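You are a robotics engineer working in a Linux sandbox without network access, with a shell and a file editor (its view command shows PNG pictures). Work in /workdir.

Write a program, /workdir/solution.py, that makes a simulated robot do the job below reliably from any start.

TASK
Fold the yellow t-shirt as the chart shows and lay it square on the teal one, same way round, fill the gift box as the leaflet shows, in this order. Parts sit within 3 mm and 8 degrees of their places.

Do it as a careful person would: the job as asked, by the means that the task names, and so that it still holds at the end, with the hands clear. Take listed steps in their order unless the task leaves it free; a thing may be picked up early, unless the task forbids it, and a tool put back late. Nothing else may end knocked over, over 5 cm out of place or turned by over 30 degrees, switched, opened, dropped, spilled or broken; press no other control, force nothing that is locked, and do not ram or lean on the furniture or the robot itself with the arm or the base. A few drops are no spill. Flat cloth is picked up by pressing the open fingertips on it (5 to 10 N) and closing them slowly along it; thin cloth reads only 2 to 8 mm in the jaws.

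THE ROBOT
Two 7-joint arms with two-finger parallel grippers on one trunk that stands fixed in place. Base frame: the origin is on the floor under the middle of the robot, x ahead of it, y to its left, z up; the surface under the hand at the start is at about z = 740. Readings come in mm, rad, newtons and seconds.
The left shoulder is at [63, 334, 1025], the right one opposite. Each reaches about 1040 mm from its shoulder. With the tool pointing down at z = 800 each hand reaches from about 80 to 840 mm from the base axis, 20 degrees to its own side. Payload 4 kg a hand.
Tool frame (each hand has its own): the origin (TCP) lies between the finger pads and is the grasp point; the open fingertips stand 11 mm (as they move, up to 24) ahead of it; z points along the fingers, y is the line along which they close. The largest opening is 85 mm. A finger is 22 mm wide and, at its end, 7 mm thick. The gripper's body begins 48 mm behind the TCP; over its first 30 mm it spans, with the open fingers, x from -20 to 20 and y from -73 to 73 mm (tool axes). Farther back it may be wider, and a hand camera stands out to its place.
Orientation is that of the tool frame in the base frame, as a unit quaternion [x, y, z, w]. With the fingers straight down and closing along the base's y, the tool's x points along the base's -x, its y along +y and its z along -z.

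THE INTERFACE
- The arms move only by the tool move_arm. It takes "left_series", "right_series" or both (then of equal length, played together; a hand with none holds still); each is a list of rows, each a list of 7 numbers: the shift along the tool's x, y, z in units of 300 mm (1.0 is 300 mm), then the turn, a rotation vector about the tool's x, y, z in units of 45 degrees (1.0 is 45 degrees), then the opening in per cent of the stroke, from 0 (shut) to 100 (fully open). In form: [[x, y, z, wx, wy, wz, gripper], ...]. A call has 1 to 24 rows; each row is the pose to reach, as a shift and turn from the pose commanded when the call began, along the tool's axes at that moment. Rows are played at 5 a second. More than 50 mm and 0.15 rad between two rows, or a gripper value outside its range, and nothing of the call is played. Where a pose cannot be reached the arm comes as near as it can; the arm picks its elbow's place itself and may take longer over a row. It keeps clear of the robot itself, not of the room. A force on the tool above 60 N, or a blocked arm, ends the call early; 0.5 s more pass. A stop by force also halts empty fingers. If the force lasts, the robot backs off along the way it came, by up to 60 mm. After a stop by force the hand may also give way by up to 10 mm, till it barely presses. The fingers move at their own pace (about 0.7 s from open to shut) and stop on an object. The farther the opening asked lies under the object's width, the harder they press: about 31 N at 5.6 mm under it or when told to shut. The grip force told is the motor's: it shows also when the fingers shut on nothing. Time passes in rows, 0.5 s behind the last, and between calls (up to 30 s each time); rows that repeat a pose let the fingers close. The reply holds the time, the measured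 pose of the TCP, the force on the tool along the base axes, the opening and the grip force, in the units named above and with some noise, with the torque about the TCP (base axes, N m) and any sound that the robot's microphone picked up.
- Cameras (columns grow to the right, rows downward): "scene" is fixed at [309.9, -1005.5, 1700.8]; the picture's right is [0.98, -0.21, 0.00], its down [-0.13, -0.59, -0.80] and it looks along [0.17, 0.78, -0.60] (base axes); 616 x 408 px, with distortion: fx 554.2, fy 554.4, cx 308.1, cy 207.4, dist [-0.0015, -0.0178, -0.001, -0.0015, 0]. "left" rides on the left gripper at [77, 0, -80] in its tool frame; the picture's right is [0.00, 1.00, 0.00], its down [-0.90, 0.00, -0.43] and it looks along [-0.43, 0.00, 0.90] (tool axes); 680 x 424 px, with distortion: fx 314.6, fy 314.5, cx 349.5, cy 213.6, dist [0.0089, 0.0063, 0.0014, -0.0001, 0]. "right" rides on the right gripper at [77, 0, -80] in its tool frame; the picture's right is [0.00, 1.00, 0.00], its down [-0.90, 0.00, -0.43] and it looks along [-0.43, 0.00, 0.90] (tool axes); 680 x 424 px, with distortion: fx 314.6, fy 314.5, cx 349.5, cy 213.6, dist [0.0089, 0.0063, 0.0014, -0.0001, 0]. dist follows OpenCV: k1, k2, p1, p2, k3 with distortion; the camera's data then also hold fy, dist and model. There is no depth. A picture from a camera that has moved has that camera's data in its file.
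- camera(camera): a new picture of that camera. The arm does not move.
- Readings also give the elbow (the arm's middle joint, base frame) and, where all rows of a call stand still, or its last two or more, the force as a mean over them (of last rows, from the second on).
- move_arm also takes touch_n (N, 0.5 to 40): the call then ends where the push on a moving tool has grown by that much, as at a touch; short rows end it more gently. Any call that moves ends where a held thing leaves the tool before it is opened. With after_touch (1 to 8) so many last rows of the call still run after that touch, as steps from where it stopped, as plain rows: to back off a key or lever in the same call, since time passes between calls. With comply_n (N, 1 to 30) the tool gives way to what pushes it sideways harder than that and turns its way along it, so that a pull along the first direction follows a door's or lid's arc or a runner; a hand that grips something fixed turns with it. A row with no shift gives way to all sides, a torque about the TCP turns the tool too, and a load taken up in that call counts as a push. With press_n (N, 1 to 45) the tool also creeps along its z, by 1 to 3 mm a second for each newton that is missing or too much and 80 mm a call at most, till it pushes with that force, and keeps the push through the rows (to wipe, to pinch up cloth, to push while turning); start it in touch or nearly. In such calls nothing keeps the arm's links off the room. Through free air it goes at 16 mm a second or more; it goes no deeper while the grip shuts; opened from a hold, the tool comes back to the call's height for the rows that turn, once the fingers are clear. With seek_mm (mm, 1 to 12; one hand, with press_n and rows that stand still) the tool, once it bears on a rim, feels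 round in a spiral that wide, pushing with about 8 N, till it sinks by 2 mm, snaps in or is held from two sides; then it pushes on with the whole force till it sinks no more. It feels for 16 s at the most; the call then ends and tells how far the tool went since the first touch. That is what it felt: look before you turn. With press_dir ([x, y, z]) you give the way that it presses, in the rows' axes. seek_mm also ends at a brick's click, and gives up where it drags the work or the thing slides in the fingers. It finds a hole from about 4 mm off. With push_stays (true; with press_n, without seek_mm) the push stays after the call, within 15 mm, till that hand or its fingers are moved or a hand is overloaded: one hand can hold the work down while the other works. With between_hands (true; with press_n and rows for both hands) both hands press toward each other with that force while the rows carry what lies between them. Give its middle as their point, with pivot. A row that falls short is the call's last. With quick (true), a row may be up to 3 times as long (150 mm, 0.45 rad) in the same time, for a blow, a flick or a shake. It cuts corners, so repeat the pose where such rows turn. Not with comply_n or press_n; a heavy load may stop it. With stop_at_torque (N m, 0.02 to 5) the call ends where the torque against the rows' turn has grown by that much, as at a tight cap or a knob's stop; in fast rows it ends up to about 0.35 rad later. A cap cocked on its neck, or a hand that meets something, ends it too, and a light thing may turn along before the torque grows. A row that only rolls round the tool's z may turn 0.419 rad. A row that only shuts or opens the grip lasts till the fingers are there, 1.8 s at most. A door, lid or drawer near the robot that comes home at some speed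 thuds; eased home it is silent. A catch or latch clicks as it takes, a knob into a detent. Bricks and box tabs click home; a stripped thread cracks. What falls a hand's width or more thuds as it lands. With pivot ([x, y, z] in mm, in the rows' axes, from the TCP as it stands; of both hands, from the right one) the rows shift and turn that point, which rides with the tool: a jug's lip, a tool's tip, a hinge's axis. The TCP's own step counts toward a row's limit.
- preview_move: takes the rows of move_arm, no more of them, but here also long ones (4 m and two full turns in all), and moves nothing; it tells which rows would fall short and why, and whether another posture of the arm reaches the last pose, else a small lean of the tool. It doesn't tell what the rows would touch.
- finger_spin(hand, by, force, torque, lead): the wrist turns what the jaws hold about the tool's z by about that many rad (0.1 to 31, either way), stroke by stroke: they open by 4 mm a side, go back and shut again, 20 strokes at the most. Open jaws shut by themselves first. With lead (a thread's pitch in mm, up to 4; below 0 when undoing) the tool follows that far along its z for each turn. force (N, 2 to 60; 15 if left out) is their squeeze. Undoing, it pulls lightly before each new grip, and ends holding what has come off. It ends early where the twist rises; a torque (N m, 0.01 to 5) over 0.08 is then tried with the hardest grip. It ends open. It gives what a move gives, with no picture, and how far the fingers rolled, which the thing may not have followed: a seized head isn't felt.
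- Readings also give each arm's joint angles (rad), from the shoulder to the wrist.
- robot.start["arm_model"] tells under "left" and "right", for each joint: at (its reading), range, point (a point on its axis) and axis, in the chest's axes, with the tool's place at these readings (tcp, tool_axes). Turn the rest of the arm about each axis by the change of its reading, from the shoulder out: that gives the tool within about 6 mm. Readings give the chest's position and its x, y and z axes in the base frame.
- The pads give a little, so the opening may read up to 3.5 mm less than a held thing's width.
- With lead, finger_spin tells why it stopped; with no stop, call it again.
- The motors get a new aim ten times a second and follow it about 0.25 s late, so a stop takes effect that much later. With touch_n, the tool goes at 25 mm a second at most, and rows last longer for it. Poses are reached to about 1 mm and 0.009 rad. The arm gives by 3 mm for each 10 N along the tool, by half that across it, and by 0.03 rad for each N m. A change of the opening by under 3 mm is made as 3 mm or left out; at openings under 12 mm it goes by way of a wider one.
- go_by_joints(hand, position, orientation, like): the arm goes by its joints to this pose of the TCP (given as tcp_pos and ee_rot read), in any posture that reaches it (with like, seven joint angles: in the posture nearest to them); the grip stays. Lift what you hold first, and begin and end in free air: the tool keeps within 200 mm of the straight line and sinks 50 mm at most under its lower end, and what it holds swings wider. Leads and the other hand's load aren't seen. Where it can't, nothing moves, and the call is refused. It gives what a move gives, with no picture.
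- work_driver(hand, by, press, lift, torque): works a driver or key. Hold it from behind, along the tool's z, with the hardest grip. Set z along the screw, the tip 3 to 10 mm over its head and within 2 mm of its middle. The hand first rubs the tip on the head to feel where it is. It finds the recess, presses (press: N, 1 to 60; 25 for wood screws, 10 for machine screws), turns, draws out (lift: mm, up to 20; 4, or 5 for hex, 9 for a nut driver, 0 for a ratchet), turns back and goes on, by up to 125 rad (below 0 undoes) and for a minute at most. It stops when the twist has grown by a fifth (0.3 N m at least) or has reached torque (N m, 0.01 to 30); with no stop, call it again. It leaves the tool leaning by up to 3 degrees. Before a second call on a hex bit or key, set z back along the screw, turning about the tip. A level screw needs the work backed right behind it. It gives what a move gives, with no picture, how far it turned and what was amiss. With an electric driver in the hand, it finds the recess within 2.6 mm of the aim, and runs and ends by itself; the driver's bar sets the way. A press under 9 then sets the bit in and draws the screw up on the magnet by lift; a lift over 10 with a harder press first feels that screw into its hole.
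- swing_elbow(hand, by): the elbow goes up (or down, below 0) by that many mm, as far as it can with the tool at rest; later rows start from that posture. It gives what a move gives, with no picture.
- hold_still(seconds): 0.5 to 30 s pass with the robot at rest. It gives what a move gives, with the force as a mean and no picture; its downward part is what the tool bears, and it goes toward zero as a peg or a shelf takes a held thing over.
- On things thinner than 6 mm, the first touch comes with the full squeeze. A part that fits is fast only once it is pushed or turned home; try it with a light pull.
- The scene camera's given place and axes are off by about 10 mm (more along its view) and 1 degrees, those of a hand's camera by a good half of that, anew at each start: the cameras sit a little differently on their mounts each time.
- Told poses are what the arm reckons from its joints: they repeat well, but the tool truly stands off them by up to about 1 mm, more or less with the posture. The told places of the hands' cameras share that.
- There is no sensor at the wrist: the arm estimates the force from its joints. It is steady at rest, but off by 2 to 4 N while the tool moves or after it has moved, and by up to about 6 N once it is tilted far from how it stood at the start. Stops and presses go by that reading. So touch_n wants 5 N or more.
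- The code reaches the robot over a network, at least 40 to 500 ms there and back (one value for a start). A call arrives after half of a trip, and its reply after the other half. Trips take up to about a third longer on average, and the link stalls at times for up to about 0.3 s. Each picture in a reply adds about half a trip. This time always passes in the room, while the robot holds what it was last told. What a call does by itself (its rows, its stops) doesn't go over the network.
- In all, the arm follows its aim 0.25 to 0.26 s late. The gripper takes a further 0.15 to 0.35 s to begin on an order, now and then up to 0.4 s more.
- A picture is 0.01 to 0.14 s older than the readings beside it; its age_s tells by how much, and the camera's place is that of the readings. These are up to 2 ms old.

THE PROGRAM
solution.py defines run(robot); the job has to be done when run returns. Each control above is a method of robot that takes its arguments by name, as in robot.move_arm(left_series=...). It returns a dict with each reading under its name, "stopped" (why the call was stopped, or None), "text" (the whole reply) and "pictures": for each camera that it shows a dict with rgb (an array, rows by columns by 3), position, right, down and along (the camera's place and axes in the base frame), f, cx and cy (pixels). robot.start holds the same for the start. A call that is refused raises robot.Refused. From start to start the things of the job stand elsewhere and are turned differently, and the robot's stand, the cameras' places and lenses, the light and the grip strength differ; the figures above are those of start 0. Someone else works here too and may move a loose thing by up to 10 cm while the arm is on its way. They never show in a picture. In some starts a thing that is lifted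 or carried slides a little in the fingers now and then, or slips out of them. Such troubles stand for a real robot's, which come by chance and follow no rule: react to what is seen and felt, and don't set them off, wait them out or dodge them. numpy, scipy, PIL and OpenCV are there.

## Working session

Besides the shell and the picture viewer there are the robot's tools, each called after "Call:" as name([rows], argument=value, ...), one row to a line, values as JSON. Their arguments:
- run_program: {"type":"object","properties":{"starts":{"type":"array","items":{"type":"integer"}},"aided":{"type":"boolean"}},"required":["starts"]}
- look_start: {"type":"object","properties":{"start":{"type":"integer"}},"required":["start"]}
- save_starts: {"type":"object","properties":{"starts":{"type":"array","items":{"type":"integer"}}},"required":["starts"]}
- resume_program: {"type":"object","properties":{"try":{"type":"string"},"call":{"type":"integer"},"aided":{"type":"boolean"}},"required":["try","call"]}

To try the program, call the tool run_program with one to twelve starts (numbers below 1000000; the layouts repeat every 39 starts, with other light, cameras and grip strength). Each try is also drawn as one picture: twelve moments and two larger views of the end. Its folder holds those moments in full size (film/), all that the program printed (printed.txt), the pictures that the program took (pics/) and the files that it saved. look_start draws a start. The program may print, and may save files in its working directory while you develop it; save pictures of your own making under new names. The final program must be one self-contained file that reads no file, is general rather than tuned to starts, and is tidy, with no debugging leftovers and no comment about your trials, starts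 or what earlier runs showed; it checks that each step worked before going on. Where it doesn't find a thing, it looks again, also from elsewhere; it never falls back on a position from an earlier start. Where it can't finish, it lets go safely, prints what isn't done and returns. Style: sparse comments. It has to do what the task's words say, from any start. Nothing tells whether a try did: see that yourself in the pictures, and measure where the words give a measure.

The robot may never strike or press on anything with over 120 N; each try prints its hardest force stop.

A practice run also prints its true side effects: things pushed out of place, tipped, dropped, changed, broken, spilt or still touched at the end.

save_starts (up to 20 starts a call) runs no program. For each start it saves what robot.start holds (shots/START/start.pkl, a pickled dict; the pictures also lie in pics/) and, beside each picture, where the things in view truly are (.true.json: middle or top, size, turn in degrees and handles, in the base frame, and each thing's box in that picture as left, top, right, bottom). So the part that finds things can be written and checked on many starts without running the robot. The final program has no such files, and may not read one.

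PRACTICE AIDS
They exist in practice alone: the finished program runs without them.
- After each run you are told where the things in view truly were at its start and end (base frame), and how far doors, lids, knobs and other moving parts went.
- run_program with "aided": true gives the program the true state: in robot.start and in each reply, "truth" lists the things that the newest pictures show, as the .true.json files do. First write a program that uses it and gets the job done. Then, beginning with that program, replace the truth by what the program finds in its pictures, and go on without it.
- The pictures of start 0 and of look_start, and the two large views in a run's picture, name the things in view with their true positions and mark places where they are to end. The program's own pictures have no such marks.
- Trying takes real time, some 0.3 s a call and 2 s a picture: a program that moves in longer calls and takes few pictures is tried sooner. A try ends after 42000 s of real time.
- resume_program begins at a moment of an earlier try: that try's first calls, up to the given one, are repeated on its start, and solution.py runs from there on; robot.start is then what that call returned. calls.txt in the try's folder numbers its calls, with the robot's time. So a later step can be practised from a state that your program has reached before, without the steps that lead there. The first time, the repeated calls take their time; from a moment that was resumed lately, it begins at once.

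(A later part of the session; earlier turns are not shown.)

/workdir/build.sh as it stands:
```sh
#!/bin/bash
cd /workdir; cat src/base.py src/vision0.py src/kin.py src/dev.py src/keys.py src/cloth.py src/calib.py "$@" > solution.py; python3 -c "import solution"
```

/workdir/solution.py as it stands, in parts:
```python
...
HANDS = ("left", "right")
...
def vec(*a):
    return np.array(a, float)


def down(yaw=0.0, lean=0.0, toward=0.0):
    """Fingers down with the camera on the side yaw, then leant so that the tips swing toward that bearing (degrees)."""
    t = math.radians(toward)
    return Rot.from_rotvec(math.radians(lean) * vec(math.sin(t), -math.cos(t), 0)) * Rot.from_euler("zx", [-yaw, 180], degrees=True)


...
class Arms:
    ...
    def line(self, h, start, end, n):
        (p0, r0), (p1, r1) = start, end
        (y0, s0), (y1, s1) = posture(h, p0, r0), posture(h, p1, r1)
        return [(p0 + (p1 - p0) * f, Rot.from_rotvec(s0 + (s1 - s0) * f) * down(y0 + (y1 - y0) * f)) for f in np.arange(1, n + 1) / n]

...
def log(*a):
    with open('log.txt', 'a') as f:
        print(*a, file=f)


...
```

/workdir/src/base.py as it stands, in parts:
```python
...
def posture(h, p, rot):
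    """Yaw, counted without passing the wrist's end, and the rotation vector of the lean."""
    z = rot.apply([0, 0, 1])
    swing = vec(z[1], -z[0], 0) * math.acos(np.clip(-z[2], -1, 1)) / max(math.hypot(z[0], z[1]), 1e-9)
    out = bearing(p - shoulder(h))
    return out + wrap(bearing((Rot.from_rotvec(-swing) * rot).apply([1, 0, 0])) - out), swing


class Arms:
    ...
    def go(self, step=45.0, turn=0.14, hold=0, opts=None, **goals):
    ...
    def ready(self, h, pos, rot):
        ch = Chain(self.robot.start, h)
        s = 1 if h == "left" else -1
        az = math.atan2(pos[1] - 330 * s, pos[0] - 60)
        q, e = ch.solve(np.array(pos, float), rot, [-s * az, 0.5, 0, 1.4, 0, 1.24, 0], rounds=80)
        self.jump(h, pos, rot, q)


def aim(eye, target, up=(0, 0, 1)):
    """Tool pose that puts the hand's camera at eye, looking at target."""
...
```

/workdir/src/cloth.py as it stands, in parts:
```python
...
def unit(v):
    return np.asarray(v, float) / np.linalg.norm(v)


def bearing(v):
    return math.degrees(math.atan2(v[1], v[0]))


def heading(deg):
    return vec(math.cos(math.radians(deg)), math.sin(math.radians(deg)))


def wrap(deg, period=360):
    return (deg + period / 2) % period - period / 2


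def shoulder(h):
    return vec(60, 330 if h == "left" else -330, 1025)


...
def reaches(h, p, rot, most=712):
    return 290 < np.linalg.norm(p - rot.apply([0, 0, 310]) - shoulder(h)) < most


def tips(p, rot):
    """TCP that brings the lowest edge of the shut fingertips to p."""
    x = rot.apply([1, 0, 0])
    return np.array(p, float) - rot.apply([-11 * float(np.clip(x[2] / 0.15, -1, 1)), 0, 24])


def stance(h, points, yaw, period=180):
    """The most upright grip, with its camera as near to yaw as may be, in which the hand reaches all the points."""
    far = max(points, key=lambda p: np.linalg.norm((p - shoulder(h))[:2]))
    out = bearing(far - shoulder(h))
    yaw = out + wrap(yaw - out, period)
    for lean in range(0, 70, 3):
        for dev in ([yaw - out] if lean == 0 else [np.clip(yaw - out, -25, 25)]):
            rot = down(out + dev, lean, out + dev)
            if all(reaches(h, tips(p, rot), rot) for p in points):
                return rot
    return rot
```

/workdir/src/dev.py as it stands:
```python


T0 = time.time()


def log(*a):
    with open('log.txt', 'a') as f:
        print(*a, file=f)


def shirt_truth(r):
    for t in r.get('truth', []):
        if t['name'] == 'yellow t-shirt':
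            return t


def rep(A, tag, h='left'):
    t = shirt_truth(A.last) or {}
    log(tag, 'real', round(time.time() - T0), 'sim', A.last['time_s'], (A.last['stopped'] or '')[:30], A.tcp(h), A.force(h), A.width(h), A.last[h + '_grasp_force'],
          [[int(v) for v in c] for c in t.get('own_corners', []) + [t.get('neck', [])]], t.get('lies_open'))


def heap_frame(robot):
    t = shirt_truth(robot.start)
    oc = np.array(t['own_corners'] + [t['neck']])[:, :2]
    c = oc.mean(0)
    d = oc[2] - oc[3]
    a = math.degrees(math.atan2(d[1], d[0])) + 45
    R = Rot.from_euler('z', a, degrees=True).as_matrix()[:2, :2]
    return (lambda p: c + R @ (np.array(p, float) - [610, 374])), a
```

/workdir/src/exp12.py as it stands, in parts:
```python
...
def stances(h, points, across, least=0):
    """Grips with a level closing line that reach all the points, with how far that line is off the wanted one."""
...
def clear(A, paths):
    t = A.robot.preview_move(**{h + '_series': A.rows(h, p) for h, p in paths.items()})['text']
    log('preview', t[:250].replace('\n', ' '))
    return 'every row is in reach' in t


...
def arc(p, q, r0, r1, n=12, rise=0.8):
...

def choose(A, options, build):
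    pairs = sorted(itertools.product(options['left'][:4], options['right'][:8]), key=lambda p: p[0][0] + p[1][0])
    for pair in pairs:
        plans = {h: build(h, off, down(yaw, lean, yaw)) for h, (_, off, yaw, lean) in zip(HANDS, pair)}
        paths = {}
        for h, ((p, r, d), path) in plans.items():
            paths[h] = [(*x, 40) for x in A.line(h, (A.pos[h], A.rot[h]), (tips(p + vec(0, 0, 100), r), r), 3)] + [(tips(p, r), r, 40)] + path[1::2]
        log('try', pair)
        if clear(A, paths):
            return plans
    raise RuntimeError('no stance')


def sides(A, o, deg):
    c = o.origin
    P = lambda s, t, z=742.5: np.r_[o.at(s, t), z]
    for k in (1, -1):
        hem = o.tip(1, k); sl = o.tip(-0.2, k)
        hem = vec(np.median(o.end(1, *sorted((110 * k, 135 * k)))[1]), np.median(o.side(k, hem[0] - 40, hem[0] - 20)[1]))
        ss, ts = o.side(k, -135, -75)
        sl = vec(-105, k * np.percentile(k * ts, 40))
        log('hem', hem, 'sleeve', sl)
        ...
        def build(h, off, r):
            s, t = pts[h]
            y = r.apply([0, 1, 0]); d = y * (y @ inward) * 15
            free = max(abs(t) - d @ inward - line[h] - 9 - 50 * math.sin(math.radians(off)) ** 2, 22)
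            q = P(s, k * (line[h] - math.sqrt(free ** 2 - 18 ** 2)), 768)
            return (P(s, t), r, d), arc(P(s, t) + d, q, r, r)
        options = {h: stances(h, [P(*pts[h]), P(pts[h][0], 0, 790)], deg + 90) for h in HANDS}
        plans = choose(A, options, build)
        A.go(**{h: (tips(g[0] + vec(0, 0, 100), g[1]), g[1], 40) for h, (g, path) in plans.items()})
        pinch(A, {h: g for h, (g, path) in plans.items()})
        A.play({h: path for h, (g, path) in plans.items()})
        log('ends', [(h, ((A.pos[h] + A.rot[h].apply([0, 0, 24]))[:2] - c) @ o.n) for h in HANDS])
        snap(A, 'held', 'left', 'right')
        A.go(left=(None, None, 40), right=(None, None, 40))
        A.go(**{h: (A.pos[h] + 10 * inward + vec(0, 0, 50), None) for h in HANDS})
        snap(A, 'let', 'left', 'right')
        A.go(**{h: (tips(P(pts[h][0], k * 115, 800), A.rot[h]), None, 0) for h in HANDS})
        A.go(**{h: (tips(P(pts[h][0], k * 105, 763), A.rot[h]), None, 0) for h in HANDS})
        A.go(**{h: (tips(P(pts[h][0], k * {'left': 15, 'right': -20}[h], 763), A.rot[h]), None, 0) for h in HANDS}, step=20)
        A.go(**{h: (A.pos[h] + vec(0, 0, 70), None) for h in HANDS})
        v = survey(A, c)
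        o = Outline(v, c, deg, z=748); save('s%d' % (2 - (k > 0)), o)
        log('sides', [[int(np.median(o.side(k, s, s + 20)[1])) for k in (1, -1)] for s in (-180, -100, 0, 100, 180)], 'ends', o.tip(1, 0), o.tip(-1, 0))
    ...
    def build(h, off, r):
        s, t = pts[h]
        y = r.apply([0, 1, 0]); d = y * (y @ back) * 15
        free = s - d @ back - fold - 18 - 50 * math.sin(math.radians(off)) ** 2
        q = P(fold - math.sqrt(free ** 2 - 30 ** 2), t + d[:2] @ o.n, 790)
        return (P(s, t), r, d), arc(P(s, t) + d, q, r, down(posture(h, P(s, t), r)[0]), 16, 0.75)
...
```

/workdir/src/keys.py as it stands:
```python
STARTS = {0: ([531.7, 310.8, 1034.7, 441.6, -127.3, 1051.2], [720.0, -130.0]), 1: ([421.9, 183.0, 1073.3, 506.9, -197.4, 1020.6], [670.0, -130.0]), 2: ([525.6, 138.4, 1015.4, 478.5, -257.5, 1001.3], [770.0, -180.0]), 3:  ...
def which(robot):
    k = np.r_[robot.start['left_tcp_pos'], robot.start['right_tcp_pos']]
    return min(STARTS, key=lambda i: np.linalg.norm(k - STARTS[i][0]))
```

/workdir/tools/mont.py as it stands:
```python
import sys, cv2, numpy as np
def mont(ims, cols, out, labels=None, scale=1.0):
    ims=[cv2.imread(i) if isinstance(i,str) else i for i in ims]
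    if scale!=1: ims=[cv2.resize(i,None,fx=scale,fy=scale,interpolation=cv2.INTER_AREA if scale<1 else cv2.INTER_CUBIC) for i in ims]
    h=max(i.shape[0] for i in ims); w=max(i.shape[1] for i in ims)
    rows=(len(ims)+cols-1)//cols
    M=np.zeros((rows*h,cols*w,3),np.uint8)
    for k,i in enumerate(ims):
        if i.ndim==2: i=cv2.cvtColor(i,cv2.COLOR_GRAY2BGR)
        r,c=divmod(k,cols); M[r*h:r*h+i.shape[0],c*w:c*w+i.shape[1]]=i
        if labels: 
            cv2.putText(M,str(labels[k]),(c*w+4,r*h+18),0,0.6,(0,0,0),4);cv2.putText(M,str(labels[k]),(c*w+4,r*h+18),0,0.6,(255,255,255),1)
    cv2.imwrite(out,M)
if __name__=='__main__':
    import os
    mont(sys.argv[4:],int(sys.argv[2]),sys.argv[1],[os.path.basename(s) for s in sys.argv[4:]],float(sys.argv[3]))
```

```bash
cd /workdir; cat runs/016_start25/log.txt | cut -c1-330; ls runs/016_start25 runs/016_start25/pics
```

```text
fix [-1.25294712e-02 -1.09332404e-03 -2.78517092e-03 -3.08089646e-01
  6.24600471e+00  6.21676626e+00]
truth {'centre': [537.0, 234.0, 744.0], 'top_z': 774.0, 'lies_open': 0.94} sim None
hem [219. 155.] sleeve [-105.  220.]
try ((0.41386956758121873, 0.0, 362.7473971371869, 0), (38.46067068281687, 15.0, 17.747397137186937, 48))
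preview left hand would fall short: row 3 (row 3: the arm would meet the other arm; short by 22.0 mm and 0.017 rad; another posture of the arm reaches the last pose) right hand would fall short: row 3 (row 3: the arm would meet the other arm; short by 20.0 m
try ((0.41386956758121873, 0.0, 362.7473971371869, 0), (45.56067068281686, 30.0, 32.74739713718694, 32))
preview every row is in reach
SHORT stopped in row 12 (left hand): the arm was blocked (arm near the other arm); the commanded pose is now the measured one []
SHORT None ['right hand out of reach, approached as far as the arm can: row 2 (row 2: the arm would meet the other arm; short by 29.0 mm and 0.035 rad)']
SHORT None ['right hand out of reach, approached as far as the arm can: row 1 (row 1: the arm would meet the other arm; short by 15.0 mm and 0.0 rad)']
down real 763 sim 109.1  [737.6 384.7 802.7] [-0.5  0.3 -0.9] 33.4 0.0 [[758, 399, 742], [762, 97, 745], [460, 59, 741], [410, 447, 761], [339, 224, 742]] 0.94
down real 763 sim 109.1  [433.  422.5 838.4] [-0.8  1.6  1.2] 33.8 0.0 [[758, 399, 742], [762, 97, 745], [460, 59, 741], [410, 447, 761], [339, 224, 742]] 0.94
up6 real 766 sim 111.9  [738.4 369.1 807.8] [-1.8 -0.8 -1.9] 0.0 30.9 [[758, 399, 742], [762, 97, 745], [460, 59, 741], [410, 447, 761], [339, 224, 742]] 0.94
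up6 real 766 sim 111.9  [440.4 410.8 844.6] [-0.4  0.2 -2.2] 0.0 26.9 [[758, 399, 742], [762, 97, 745], [460, 59, 741], [410, 447, 761], [339, 224, 742]] 0.94
runs/016_start25:
calls.txt
film
film.png
log.txt
p01_sv_right.jpg
pics
printed.txt
s0.jpg
solution.py

runs/016_start25/pics:
056_left.json
056_left.png
058_right.json
058_right.png
059_left.json
059_left.png
```

```bash
cd /workdir; cat >> src/cloth.py <<'E'


def links(h, p, rot):
    """Points along the arm with its elbow up, each with the radius of the arm there."""
    top, wrist = shoulder(h), p - rot.apply([0, 0, 310])
    d = min(np.linalg.norm(wrist - top), 734)
    u = unit(wrist - top)
    ahead = (d * d + 421 ** 2 - 314 ** 2) / (2 * d)
    elbow = top + u * ahead + unit(vec(0, 0, 1) - u * u[2]) * math.sqrt(max(421 ** 2 - ahead ** 2, 0))
    palm = p - rot.apply([0, 0, 110])
    arm = np.vstack([np.linspace(top, elbow, 9), np.linspace(elbow, wrist, 7), np.linspace(wrist, palm, 5)])
    hand = p + rot.apply([(0, 40, -60), (0, -40, -60), (75, 25, -85), (75, -25, -85), (0, 0, 0)])
    return np.vstack([arm, hand]), np.r_[np.full(16, 55), np.full(5, 45), np.full(5, 25)]


def gap(left, right):
    """Clearance between the arms in these two poses."""
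    (a, ra), (b, rb) = links("left", *left[:2]), links("right", *right[:2])
    return (np.linalg.norm(a[:, None] - b, axis=2) - ra[:, None] - rb).min()
E
python3 - <<'E'
s=open('/workdir/src/exp12.py').read()
old=s[s.index("def choose("):s.index("def sides(")]
new='''def choose(A, options, build):
    plans = {h: [(o, build(h, o[1], down(o[2], o[3], o[2]))) for o in options[h]] for h in HANDS}
    def poses(plan):
        (p, r, d), path = plan
        return [(tips(p + vec(0, 0, 60), r), r), (tips(p, r), r)] + path[1::3]
    ranked = []
    for (a, pa), (b, pb) in itertools.product(plans['left'], plans['right']):
        g = min(gap(x, y) for x, y in zip(poses(pa), poses(pb)))
        ranked.append((a[0] + b[0] + 4 * max(0, 45 - g), g, a, b, {'left': pa, 'right': pb}))
    ranked.sort(key=lambda r: r[0])
    for cost, g, a, b, plan in ranked[:10]:
        paths = {}
        for h, ((p, r, d), path) in plan.items():
            paths[h] = [(*x, 40) for x in A.line(h, (A.pos[h], A.rot[h]), (tips(p + vec(0, 0, 60), r), r), 8)] + [(tips(p, r), r, 40)] + path[1::2]
        log('try', round(cost), 'gap', round(g), a, b)
        if clear(A, paths):
            return plan
    raise RuntimeError('no stance')


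'''
s=s.replace(old,new).replace("g[0] + vec(0, 0, 100)","g[0] + vec(0, 0, 60)")
open('/workdir/src/exp12.py','w').write(s)
E
./build.sh src/exp12.py; python3 - <<'E'
import sys; sys.path.insert(0,'/workdir')
from solution import *
def show(L,R,a):
  for l in stances('left',np.array(L,float),a)[:2]:
    for r in stances('right',np.array(R,float),a)[:7]:
        rl,rr=down(l[2],l[3],l[2]),down(r[2],r[3],r[2])
        print(l[1:],r[1:],[round(gap((tips(vec(*p),rl),rl),(tips(vec(*q),rr),rr))) for p,q in zip(L,R)])
  print()
show([[760,380,800],[760,300,790]],[[455,430,800],[455,232,790]],92)
show([[760,90,742],[760,160,790]],[[455,50,742],[455,232,790]],92)
show([[765,300,742]],[[765,160,742]],2)
E
```

```text
(0.0, 362, 0) (15.0, 17, 48) [-63, 64]
(0.0, 362, 0) (30.0, 32, 36) [-61, 85]
(0.0, 362, 0) (45.0, 47, 32) [-46, 107]
(0.0, 362, 0) (60.0, 62, 32) [-20, 133]
(0.0, 362, 0) (75.0, 77, 32) [5, 150]
(0.0, 362, 0) (75.0, 107, 48) [104, 177]
(0.0, 362, 0) (90.0, 92, 36) [42, 160]
(15.0, 347, 0) (15.0, 17, 48) [-63, 64]
(15.0, 347, 0) (30.0, 32, 36) [-61, 85]
(15.0, 347, 0) (45.0, 47, 32) [-46, 107]
(15.0, 347, 0) (60.0, 62, 32) [-20, 133]
(15.0, 347, 0) (75.0, 77, 32) [5, 150]
(15.0, 347, 0) (75.0, 107, 48) [104, 177]
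(15.0, 347, 0) (90.0, 92, 36) [42, 160]

(0.0, 362, 8) (0.0, 362, 0) [32, -40]
(0.0, 362, 8) (15.0, 17, 0) [32, -40]
(0.0, 362, 8) (15.0, 347, 0) [32, -40]
(0.0, 362, 8) (30.0, 32, 0) [32, -40]
(0.0, 362, 8) (30.0, 332, 0) [32, -40]
(0.0, 362, 8) (30.0, 152, 0) [32, -40]
(0.0, 362, 8) (45.0, 47, 0) [32, -40]
(15.0, 347, 8) (0.0, 362, 0) [39, -39]
(15.0, 347, 8) (15.0, 17, 0) [39, -39]
(15.0, 347, 8) (15.0, 347, 0) [39, -39]
(15.0, 347, 8) (30.0, 32, 0) [39, -39]
(15.0, 347, 8) (30.0, 332, 0) [39, -39]
(15.0, 347, 8) (30.0, 152, 0) [39, -39]
(15.0, 347, 8) (45.0, 47, 0) [39, -39]

(0.0, 272, 0) (15.0, 77, 44) [28]
(0.0, 272, 0) (30.0, 62, 36) [6]
(0.0, 272, 0) (45.0, 47, 32) [-2]
(0.0, 272, 0) (60.0, 32, 28) [-4]
(0.0, 272, 0) (75.0, 17, 32) [2]
(0.0, 272, 0) (90.0, 2, 36) [-3]
(0.0, 92, 0) (15.0, 77, 44) [80]
(0.0, 92, 0) (30.0, 62, 36) [55]
(0.0, 92, 0) (45.0, 47, 32) [42]
(0.0, 92, 0) (60.0, 32, 28) [36]
(0.0, 92, 0) (75.0, 17, 32) [42]
(0.0, 92, 0) (90.0, 2, 36) [45]
```

```bash
cd /workdir; python3 - <<'E'
s=open('/workdir/src/exp12.py').read()
s=s.replace("""            return (P(s, t), r, d), arc(P(s, t) + d, q, r, r)""","""            return (P(s, t), r, d), arc(P(s, t) + d, q, r, down(posture(h, q, r)[0], 38, deg + 90) if h == 'right' and k < 0 else r)""")
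s=s.replace("4 * max(0, 45 - g)","4 * max(0, 35 - g)")
s=s.replace("""        A.go(left=(None, None, 40), right=(None, None, 40))
        A.go(**{h: (A.pos[h] + 10""","""        A.go(left=(None, None, 30), right=(None, None, 30))
        A.go(**{h: (A.pos[h] + 10""")
open('/workdir/src/exp12.py','w').write(s)
s=open('/workdir/src/cloth.py').read()
old=s[s.index("def tips("):s.index("def stance(")]
new='''def tips(p, rot):
    """TCP that brings the lowest edge of the shut fingertips to p."""
    x, y = rot.apply(np.eye(3)[:2])[:, 2]
    return np.array(p, float) - rot.apply([-11 * np.clip(x / 0.15, -1, 1), -7 * np.clip(y / 0.15, -1, 1), 24])


'''
s=s.replace(old,new); open('/workdir/src/cloth.py','w').write(s)
E
./build.sh src/exp12.py
```

```text
(no output)
```

Call:
resume_program(try="011_start25", call=42, aided=true)

```text
start 25: the program ran to its end; ended at 244 s after 91 calls; force stops 0; side effects: none; picture: runs/017_start25/film.png
truly, at the start (base frame, mm): yellow t-shirt middle [724.0, 265.0, 761.0], its own corners (two of the hem, then the upper outer ends) [[690.0, 274.0, 750.0], [717.0, 272.0, 741.0], [727.0, 209.0, 741.0], [674.0, 349.0, 741.0]], the middle of its top edge [776.0, 296.0, 743.0], 23% lying open; small glasses case middle [413.0, -37.0, 759.0], turned -40.0 degrees; strap tin middle [513.0, -250.0, 757.0], turned -79.0 degrees; lens mist bottle middle [548.0, -415.0, 783.0], turned -48.0 degrees; sun stick middle [541.0, -192.0, 771.0], turned 50.0 degrees; wipes box middle [515.0, -137.0, 770.0], turned 117.0 degrees; blue cloth middle [666.0, -492.0, 762.0], its own corners [[679.0, -545.0, 740.0], [778.0, -497.0, 740.0], [721.0, -546.0, 771.0], [630.0, -425.0, 740.0]], 20% lying open; folded teal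 t-shirt middle [717.0, -175.0, 754.0], turned -90.0 degrees; gift box middle [720.0, -230.0, 754.0], turned -90.0 degrees
truly, at the end (base frame, mm): yellow t-shirt middle [682.0, -175.0, 780.0], its own corners (two of the hem, then the upper outer ends) [[766.0, -111.0, 770.0], [753.0, -254.0, 773.0], [684.0, -177.0, 775.0], [721.0, -209.0, 779.0]], the middle of its top edge [808.0, -190.0, 766.0], 29% lying open; small glasses case middle [412.0, -38.0, 759.0], turned -40.0 degrees; strap tin middle [513.0, -250.0, 757.0], turned -79.0 degrees; lens mist bottle middle [548.0, -415.0, 783.0], turned -48.0 degrees; sun stick middle [541.0, -192.0, 771.0], turned 50.0 degrees; wipes box middle [497.0, -110.0, 752.0], turned 136.0 degrees; folded teal t-shirt middle [717.0, -175.0, 754.0], turned -90.0 degrees; gift box middle [720.0, -230.0, 754.0], turned -90.0 degrees; gift box leaflet middle [951.0, -220.0, 873.0], turned -90.0 degrees; blue cloth middle [666.0, -492.0, 762.0], its own corners [[679.0, -545.0, 740.0], [778.0, -497.0, 740.0], [721.0, -546.0, 771.0], [630.0, -425.0, 740.0]], 20% lying open
```

```bash
cd /workdir; cat runs/017_start25/log.txt | cut -c1-230; ls runs/017_start25; rm -f view/a.png; cd runs/017_start25; python3 ../../tools/mont.py ../../view/a.png 2 1.0 s1.jpg s2.jpg s3.jpg s4.jpg
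```

```text
fix [-1.32664165e-02  4.75141239e-05 -3.09301954e-03 -4.48864015e-01
  6.18914775e+00  6.24494699e+00]
truth {'centre': [537.0, 234.0, 744.0], 'top_z': 774.0, 'lies_open': 0.94} sim None
hem [219. 155.] sleeve [-105.  219.]
try 98 gap 96 (0.41518962106410984, 0.0, 362.70339430303767, 0) (97.33262616060516, 75.0, 107.70339430303767, 44)
preview every row is in reach
down real 17 sim 106.0  [737.3 383.6 767. ] [-1.2  1.9 -0.2] 34.6 0.0 [[758, 399, 743], [762, 97, 745], [460, 59, 741], [405, 446, 745], [339, 225, 742]] 0.94
down real 17 sim 106.0  [435.7 424.3 767.4] [1.1 0.1 3.2] 33.8 0.1 [[758, 399, 743], [762, 97, 745], [460, 59, 741], [405, 446, 745], [339, 225, 742]] 0.94
up6 real 92 sim 113.8  [737.9 368.7 772.7] [ 0.3  0.2 -2.1] 2.3 38.0 [[760, 370, 750], [762, 98, 745], [460, 59, 741], [413, 447, 750], [339, 225, 742]] 0.92
up6 real 92 sim 113.8  [431.4 422.5 771.5] [ 0.1 -1.2  0.3] 4.2 10.3 [[760, 370, 750], [762, 98, 745], [460, 59, 741], [413, 447, 750], [339, 225, 742]] 0.92
squeezed real 106 sim 115.1  [431.5 422.9 772.1] [ 0.  -1.2  0.3] 3.0 37.3 [[760, 370, 750], [762, 98, 745], [460, 59, 741], [413, 446, 751], [339, 225, 742]] 0.92
ends [('left', np.float64(63.99999999999995)), ('right', np.float64(48.30747205038912))]
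truth {'centre': [539.0, 206.0, 746.0], 'top_z': 775.0, 'lies_open': 0.73} sim None
sides [[84, -151], [86, -197], [93, -158], [100, -155], [102, -150]] ends [220.  69.] [-217.  -52.]
hem [ 219. -149.] sleeve [-105. -193.]
try 8 gap 36 (3.1501883415798377, 0.0, 362.70339430303767, 4) (4.791406698392001, 0.0, 362.70339430303767, 0)
preview every row is in reach
down real 233 sim 140.7  [755.3 106.4 767.4] [-1.7 -0.1 -1.6] 33.4 0.1 [[762, 296, 754], [762, 98, 745], [461, 59, 741], [436, 185, 773], [339, 225, 742]] 0.73
down real 233 sim 140.7  [450.3  48.3 767.5] [-1.5  0.2  4.6] 33.4 0.4 [[762, 296, 754], [762, 98, 745], [461, 59, 741], [436, 185, 773], [339, 225, 742]] 0.73
up6 real 333 sim 148.6  [754.  121.4 773.5] [-0.5 -0.3 -0.6] 2.3 37.8 [[762, 296, 754], [763, 120, 758], [459, 61, 741], [436, 185, 773], [339, 224, 742]] 0.71
up6 real 333 sim 148.6  [449.1  62.9 772.3] [ 0.4 -0.2  0.6] 4.6 10.4 [[762, 296, 754], [763, 120, 758], [459, 61, 741], [436, 185, 773], [339, 224, 742]] 0.71
squeezed real 350 sim 149.8  [449.1  63.  772.7] [ 0.2 -0.2  0.7] 3.4 38.4 [[762, 296, 754], [763, 120, 758], [459, 61, 741], [436, 185, 773], [339, 224, 742]] 0.71
ends [('left', np.float64(-72.12549213361251)), ('right', np.float64(-28.15433682798763))]
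truth {'centre': [539.0, 236.0, 748.0], 'top_z': 786.0, 'lies_open': 0.52} sim None
sides [[84, -73], [86, -77], [93, -83], [100, -91], [102, -102]] ends [221. -78.] [-217.  -52.]
try 67 gap 36 (9.303667135047386, 0.0, 92.70339430303765, 0) (57.45273961024394, 45.0, 47.703394303037655, 28)
preview every row is in reach
down real 489 sim 176.3  [744.8 325.9 767.1] [-1.7  1.3 -0.6] 33.8 0.2 [[760, 294, 751], [766, 190, 753], [458, 240, 762], [438, 209, 758], [338, 225, 742]] 0.52
down real 489 sim 176.3  [753.4 155.7 769. ] [0.1 1.9 1.7] 33.8 0.1 [[760, 294, 751], [766, 190, 753], [458, 240, 762], [438, 209, 758], [338, 225, 742]] 0.52
up6 real 526 sim 179.3  [729.8 325.5 772.5] [-1.   1.6 -2.5] 3.4 5.3 [[739, 300, 772], [766, 192, 759], [464, 239, 762], [442, 209, 758], [342, 225, 742]] 0.51
up6 real 526 sim 179.3  [745.2 162.7 773.5] [-1.2  1.4 -1.3] 4.2 12.3 [[739, 300, 772], [766, 192, 759], [464, 239, 762], [442, 209, 758], [342, 225, 742]] 0.51
squeezed real 602 sim 185.2  [730.1 325.5 772.6] [-1.   1.5 -2.4] 3.4 4.5 [[739, 300, 772], [765, 192, 760], [464, 239, 762], [442, 209, 758], [342, 225, 742]] 0.51
truth {'centre': [455.0, 229.0, 754.0], 'top_z': 778.0, 'lies_open': 0.28} sim None
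packet -214.0 8.0 [[101, -104], [99, -100], [97, -96]]
try 50 gap 47 (9.494754917982084, 0.0, 92.70339430303765, 0) (40.23381008461851, 30.0, -57.296605696962345, 0)
preview every row is in reach
down real 777 sim 212.0  [538.6 310.  772.5] [-1.2  0.   1.6] 42.6 0.6 [[346, 286, 747], [349, 156, 756], [460, 237, 757], [440, 208, 758], [342, 225, 742]] 0.28
down real 777 sim 212.0  [545.1 154.4 772.1] [-0.3 -0.9  1.7] 42.9 0.1 [[346, 286, 747], [349, 156, 756], [460, 237, 757], [440, 208, 758], [342, 225, 742]] 0.28
up6 real 893 sim 219.8  [521.1 309.8 778.2] [ 2.5 -2.2 -1.2] 6.1 31.6 [[347, 290, 746], [350, 156, 754], [457, 238, 757], [437, 210, 758], [340, 229, 742]] 0.27
up6 real 893 sim 219.8  [532.6 146.2 777.4] [-0.4  2.   0.6] 6.5 29.6 [[347, 290, 746], [350, 156, 754], [457, 238, 757], [437, 210, 758], [340, 229, 742]] 0.27
hang real 962 sim 224.1  [ 412.8  314.2 1096.4] [-0.3 -1.8 -1.5] 6.1 30.6 [[400, 308, 891], [382, 152, 901], [396, 233, 986], [404, 205, 957], [423, 223, 867]] 0.09
hang real 962 sim 224.1  [ 413.9  147.6 1095.8] [1.2 2.9 0. ] 6.5 30.0 [[400, 308, 891], [382, 152, 901], [396, 233, 986], [404, 205, 957], [423, 223, 867]] 0.09
laid real 1111 sim 233.4  [626.5 -91.1 835.1] [-0.6 -1.9  0.1] 6.1 30.1 [[765, -111, 771], [752, -254, 774], [684, -177, 775], [721, -209, 779], [808, -191, 766]] 0.27
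laid real 1111 sim 233.4  [ 626.  -258.9  834.4] [1.5 1.6 0.2] 6.5 29.9 [[765, -111, 771], [752, -254, 774], [684, -177, 775], [721, -209, 779], [808, -191, 766]] 0.27
truth {'name': 'yellow t-shirt', 'centre': [682.0, -175.0, 780.0], 'corners': [[810.0, -100.0, 772.0], [601.0, -80.0, 795.0], [589.0, -257.0, 800.0], [799.0, -261.0, 772.0]], 'top_z': 814.0, 'own_corners': [[766.0, -111.0, 770.0],
calls.txt
film
film.png
log.txt
p01_sv_right.jpg
p02_held_left.jpg
p03_held_right.jpg
p04_let_left.jpg
p05_let_right.jpg
p06_sv_right.jpg
p07_held_left.jpg
p08_held_right.jpg
p09_let_left.jpg
p10_let_right.jpg
p11_sv_right.jpg
p12_mid_left.jpg
p13_mid_right.jpg
p14_mid_scene.jpg
p15_held_left.jpg
p16_held_right.jpg
p17_sv_right.jpg
p18_pk_left.jpg
p19_pk_right.jpg
p20_hang_scene.jpg
p21_hang_left.jpg
p22_hang_right.jpg
p23_over_scene.jpg
p24_laid_left.jpg
p25_laid_right.jpg
p26_laid_scene.jpg
p27_end_left.jpg
p28_end_right.jpg
pics
printed.txt
s0.jpg
s1.jpg
s2.jpg
s3.jpg
s4.jpg
solution.py
```

View /workdir/view/a.png

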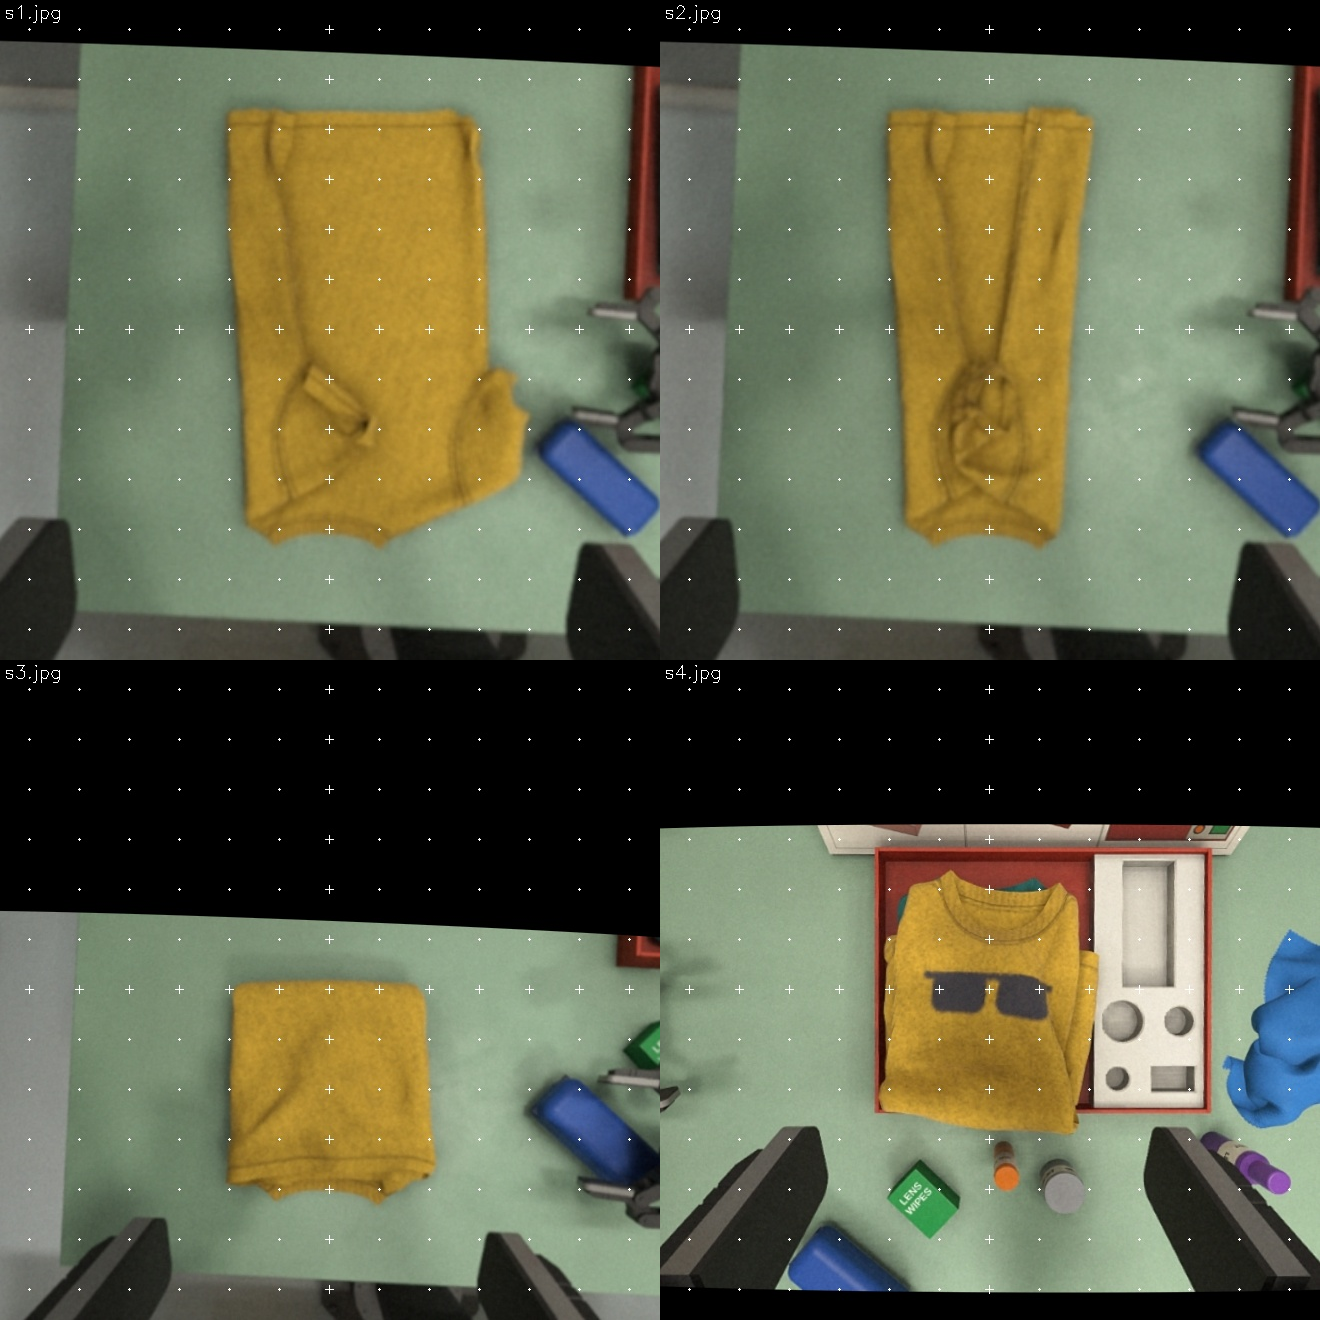

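```bash
cd /workdir; mkdir -p data; rm -f view/a.png; cd runs/017_start25; python3 ../../tools/mont.py ../../view/a.png 3 0.8 p02* p03* p06* p07* p08* p11* p15* p17* p18* p24* p25* p27*; tail -1 log.txt
```

```text
truth {'name': 'yellow t-shirt', 'centre': [682.0, -175.0, 780.0], 'corners': [[810.0, -100.0, 772.0], [601.0, -80.0, 795.0], [589.0, -257.0, 800.0], [799.0, -261.0, 772.0]], 'top_z': 814.0, 'own_corners': [[766.0, -111.0, 770.0], [753.0, -254.0, 773.0], [684.0, -177.0, 775.0], [721.0, -209.0, 779.0]], 'lies_open': 0.29, 'neck': [808.0, -190.0, 766.0]}
```

View /workdir/view/a.png

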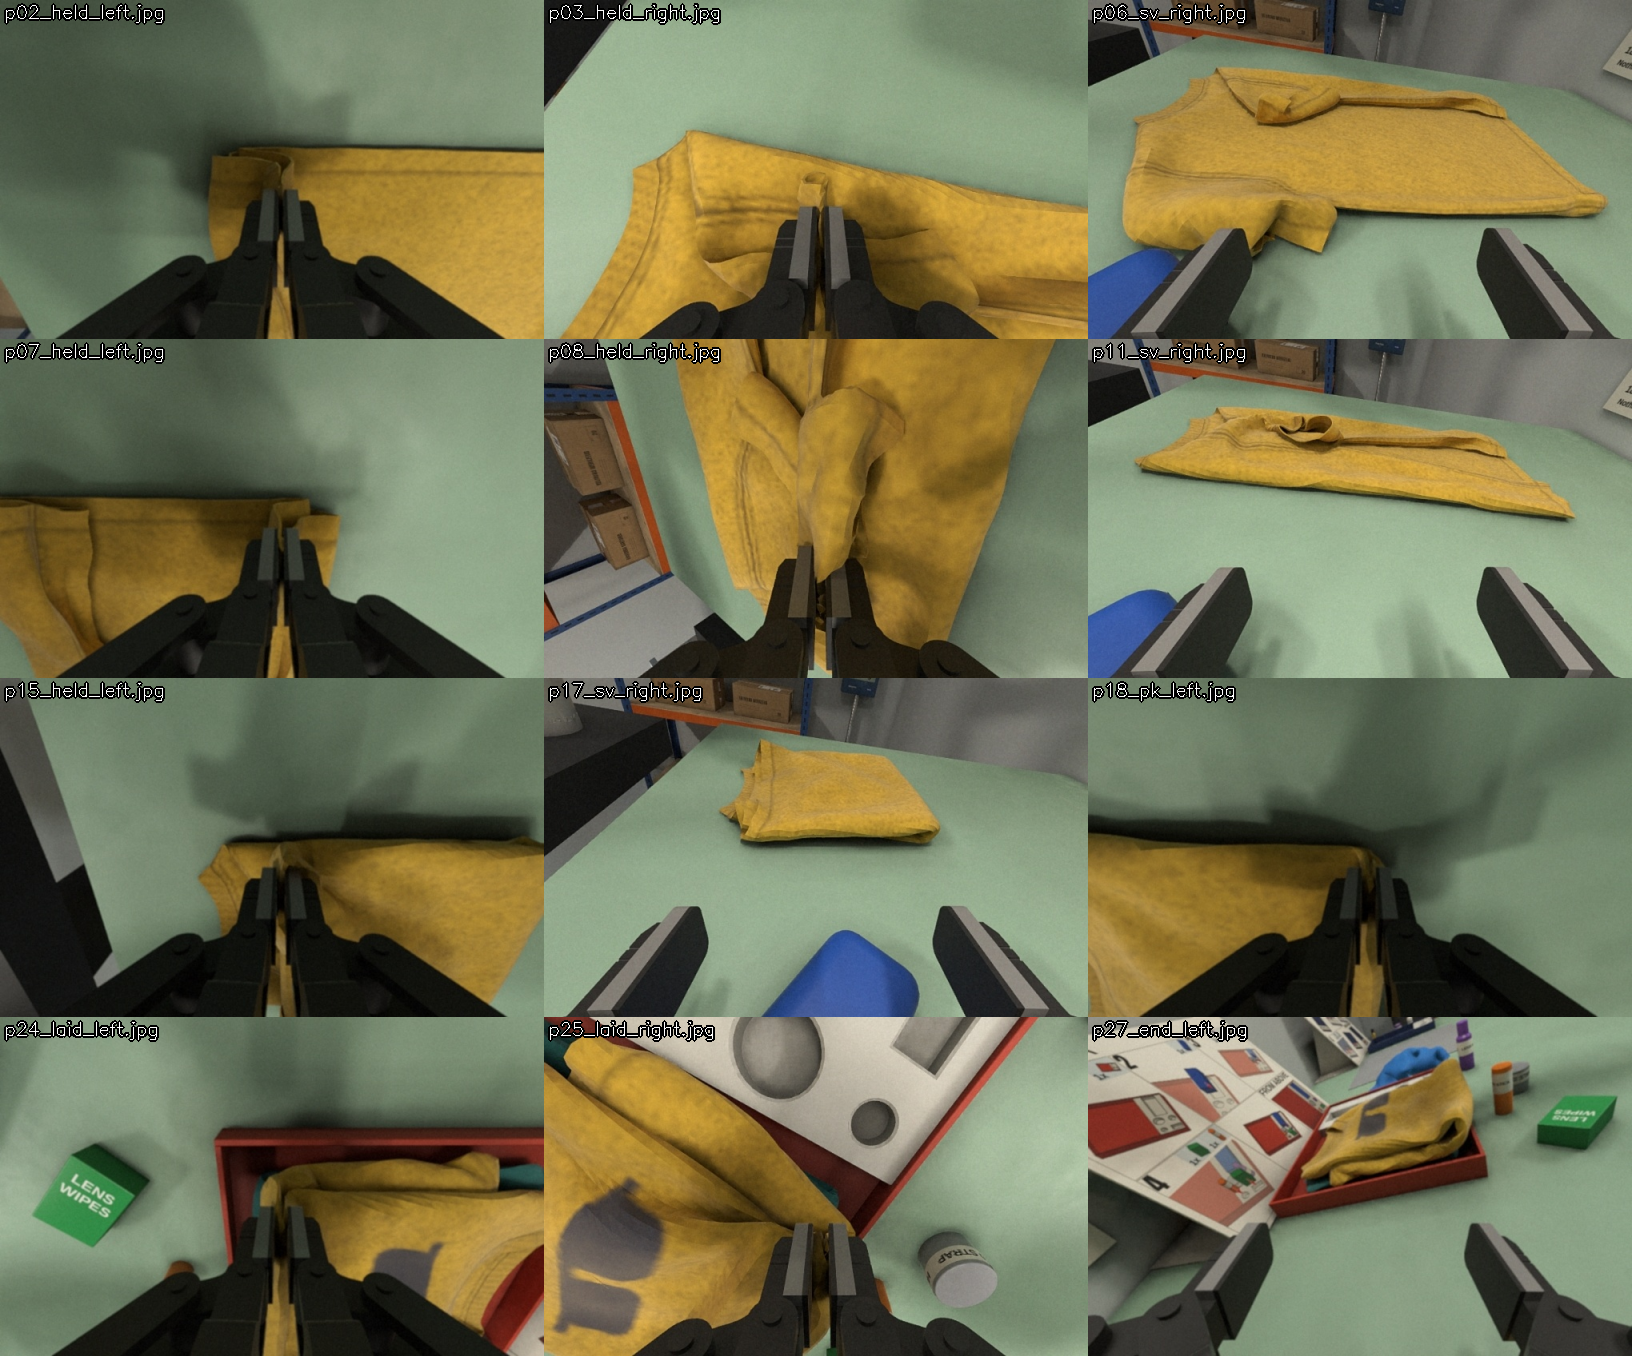

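```bash
cd /workdir; cp -r runs/017_start25/pics data/017; cat > src/exp13.py <<'E'


def gaze(eye, target, roll):
    pos, rot = aim(eye, target, np.r_[heading(roll), 0.3])
    rot = rot * Rot.from_euler('y', -10, degrees=True)
    return np.array(eye, float) - rot.apply([77, 0, -80]), rot


def run(robot):
    import pickle
    A = Arms(robot)
    n = which(robot); bx, by = STARTS[n][1]
    rng = np.random.default_rng(n)
    seen = {t['name']: t for t in robot.start['truth']}
    out = []
    def look(h, tag):
        r = robot.camera(camera=h)
        for t in r.get('truth', []): seen[t['name']] = t
        p = dict(r['pictures'][h]); p['rgb'] = cv2.imencode('.png', p['rgb'])[1]
        out.append((tag, h, p, {t['name']: t for t in r.get('truth', [])}, A.last[h + '_tcp_pos'], A.last[h + '_ee_rot']))
    for h, y in (('left', 300), ('right', -270)):
        A.ready(h, *gaze([520, y, 1380], [530, y, 740], 0))
    look('left', 'survey'); look('right', 'survey')
    c = np.array(seen['yellow t-shirt']['centre'], float)
    A.go(left=gaze([c[0] - 30, c[1], 1080], c, 0), hold=1); look('left', 'heap')
    A.go(left=([380, 450, 1050], down(0)))
    for p, yaw, lean in (((bx + 58, by - 106), 0, 15), ((bx - 40, by - 80), 0, 0), ((bx - 98, by - 131), 0, 0), ((bx - 98, by - 76), 90, 0)):
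        A.go(right=([*p, 880], down(yaw, lean, yaw)), hold=1); look('right', 'pocket')
    A.go(right=([380, -450, 1000], down(0)))
    last = 'right'
    for name in ('small glasses case', 'strap tin', 'lens mist bottle', 'sun stick', 'wipes box'):
        if name not in seen: continue
        t = seen[name]; c = np.array(t['centre'], float)
        h = 'right' if c[1] < 0 else 'left'
        if h != last:
            A.go(**{last: ([400, 400 if last == 'left' else -400, 1000], down(0))})
        last = h
        o = bearing(c - shoulder(h))
        yaw = o + wrap(t.get('turn', 0) + (90 if 'case' in name else 0) - o, 180) if name in ('small glasses case', 'wipes box') else o
        if not reaches(h, vec(c[0], c[1], 880), down(yaw)): 
            A.go(**{h: ([*(c[:2] + rng.uniform(-6, 6, 2)), 880], down(yaw, 15, o))}, hold=1)
        else:
            A.go(**{h: ([*(c[:2] + rng.uniform(-6, 6, 2)), 880], down(yaw))}, hold=1)
        look(h, name.split()[-1])
    pickle.dump((out, seen), open('data.pkl', 'wb'))
E
./build.sh src/exp13.py; python3 - <<'E'
import json,glob,numpy as np
t=json.load(open('shots/0/pics/000_scene.true.json')); print(json.dumps(t)[:1500])
E
```

```text
{"time_s": 0.0, "things": [{"name": "yellow t-shirt", "centre": [623.0, 363.0, 761.0], "corners": [[720.0, 418.0, 744.0], [600.0, 490.0, 755.0], [515.0, 294.0, 747.0], [612.0, 256.0, 754.0]], "top_z": 808.0, "own_corners": [[588.0, 358.0, 751.0], [614.0, 366.0, 741.0], [649.0, 314.0, 741.0], [543.0, 419.0, 741.0]], "lies_open": 0.22, "neck": [657.0, 413.0, 743.0], "box": [287, 165, 347, 212]}, {"name": "small glasses case", "centre": [489.0, 62.0, 759.0], "size": [50.0, 125.0, 38.0], "yaw": 80.0, "tilt": 0, "foot_top_z": [740.0, 778.0], "box": [269, 248, 319, 270]}, {"name": "strap tin", "centre":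 [408.0, -231.0, 757.0], "size": [40.0, 40.0, 34.0], "yaw": 86.0, "tilt": 0, "foot_top_z": [740.0, 774.0], "box": [273, 341, 292, 366]}, {"name": "lens mist bottle", "centre": [468.0, -32.0, 783.0], "size": [28.0, 28.0, 86.0], "yaw": -149.0, "tilt": 0, "foot_top_z": [740.0, 826.0], "box": [286, 261, 299, 294]}, {"name": "sun stick", "centre": [384.0, -60.0, 771.0], "size": [22.0, 22.0, 62.0], "yaw": 2.0, "tilt": 0, "foot_top_z": [740.0, 802.0], "box": [254, 283, 265, 307]}, {"name": "wipes box", "centre": [658.0, 183.0, 770.0], "size": [42.0, 24.0, 60.0], "yaw": -71.0, "tilt": 0, "foot_top_z": [740.0, 800.0], "box": [337, 205, 352, 232]}, {"name": "folded teal t-shirt", "centre": [717.0, -75.0, 754.0], "size": [189.0, 229.0, 21.0], "yaw": -90.0, "tilt": 0, "foot_top_z": [744.0, 765.0], "box": [347, 252, 446, 315]}, {"name": "gift box", "centre": [720.0, -130.0, 754.0], "size": [332.0
```

```bash
cd /workdir; sed -i "s/t.get('turn', 0) + (90 if 'case' in name else 0)/t['yaw'] + 90/" src/exp13.py; ./build.sh src/exp13.py; python3 - <<'E'
import sys; sys.path.insert(0,'/workdir')
from solution import *
for n,s in enumerate(STARTS) if isinstance(STARTS,list) else STARTS.items(): print(n,s[1],end='; ')
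E
```

```text
0 [720.0, -130.0]; 1 [670.0, -130.0]; 2 [770.0, -180.0]; 3 [720.0, -230.0]; 4 [720.0, -130.0]; 5 [770.0, -280.0]; 6 [720.0, -230.0]; 7 [670.0, -180.0]; 8 [720.0, -130.0]; 9 [720.0, -80.0]; 10 [720.0, -80.0]; 11 [670.0, -180.0]; 12 [670.0, -380.0]; 13 [770.0, -180.0]; 14 [720.0, -80.0]; 15 [670.0, -30.0]; 16 [670.0, -80.0]; 17 [670.0, -80.0]; 18 [720.0, -130.0]; 19 [670.0, -180.0]; 20 [720.0, -180.0]; 21 [670.0, -130.0]; 22 [720, -130]; 23 [770.0, -80.0]; 24 [770, -130]; 25 [720.0, -230.0]; 26 [670.0, -180.0]; 27 [720.0, -130.0]; 28 [770, -130]; 29 [720.0, -30.0]; 30 [670.0, -80.0]; 31 [720.0, -130.0]; 32 [670.0, -80.0]; 33 [670.0, -180.0]; 34 [770.0, -180.0]; 35 [670.0, -280.0]; 36 [670.0, -180.0]; 37 [720.0, -180.0]; 38 [670.0, -230.0]; 
```

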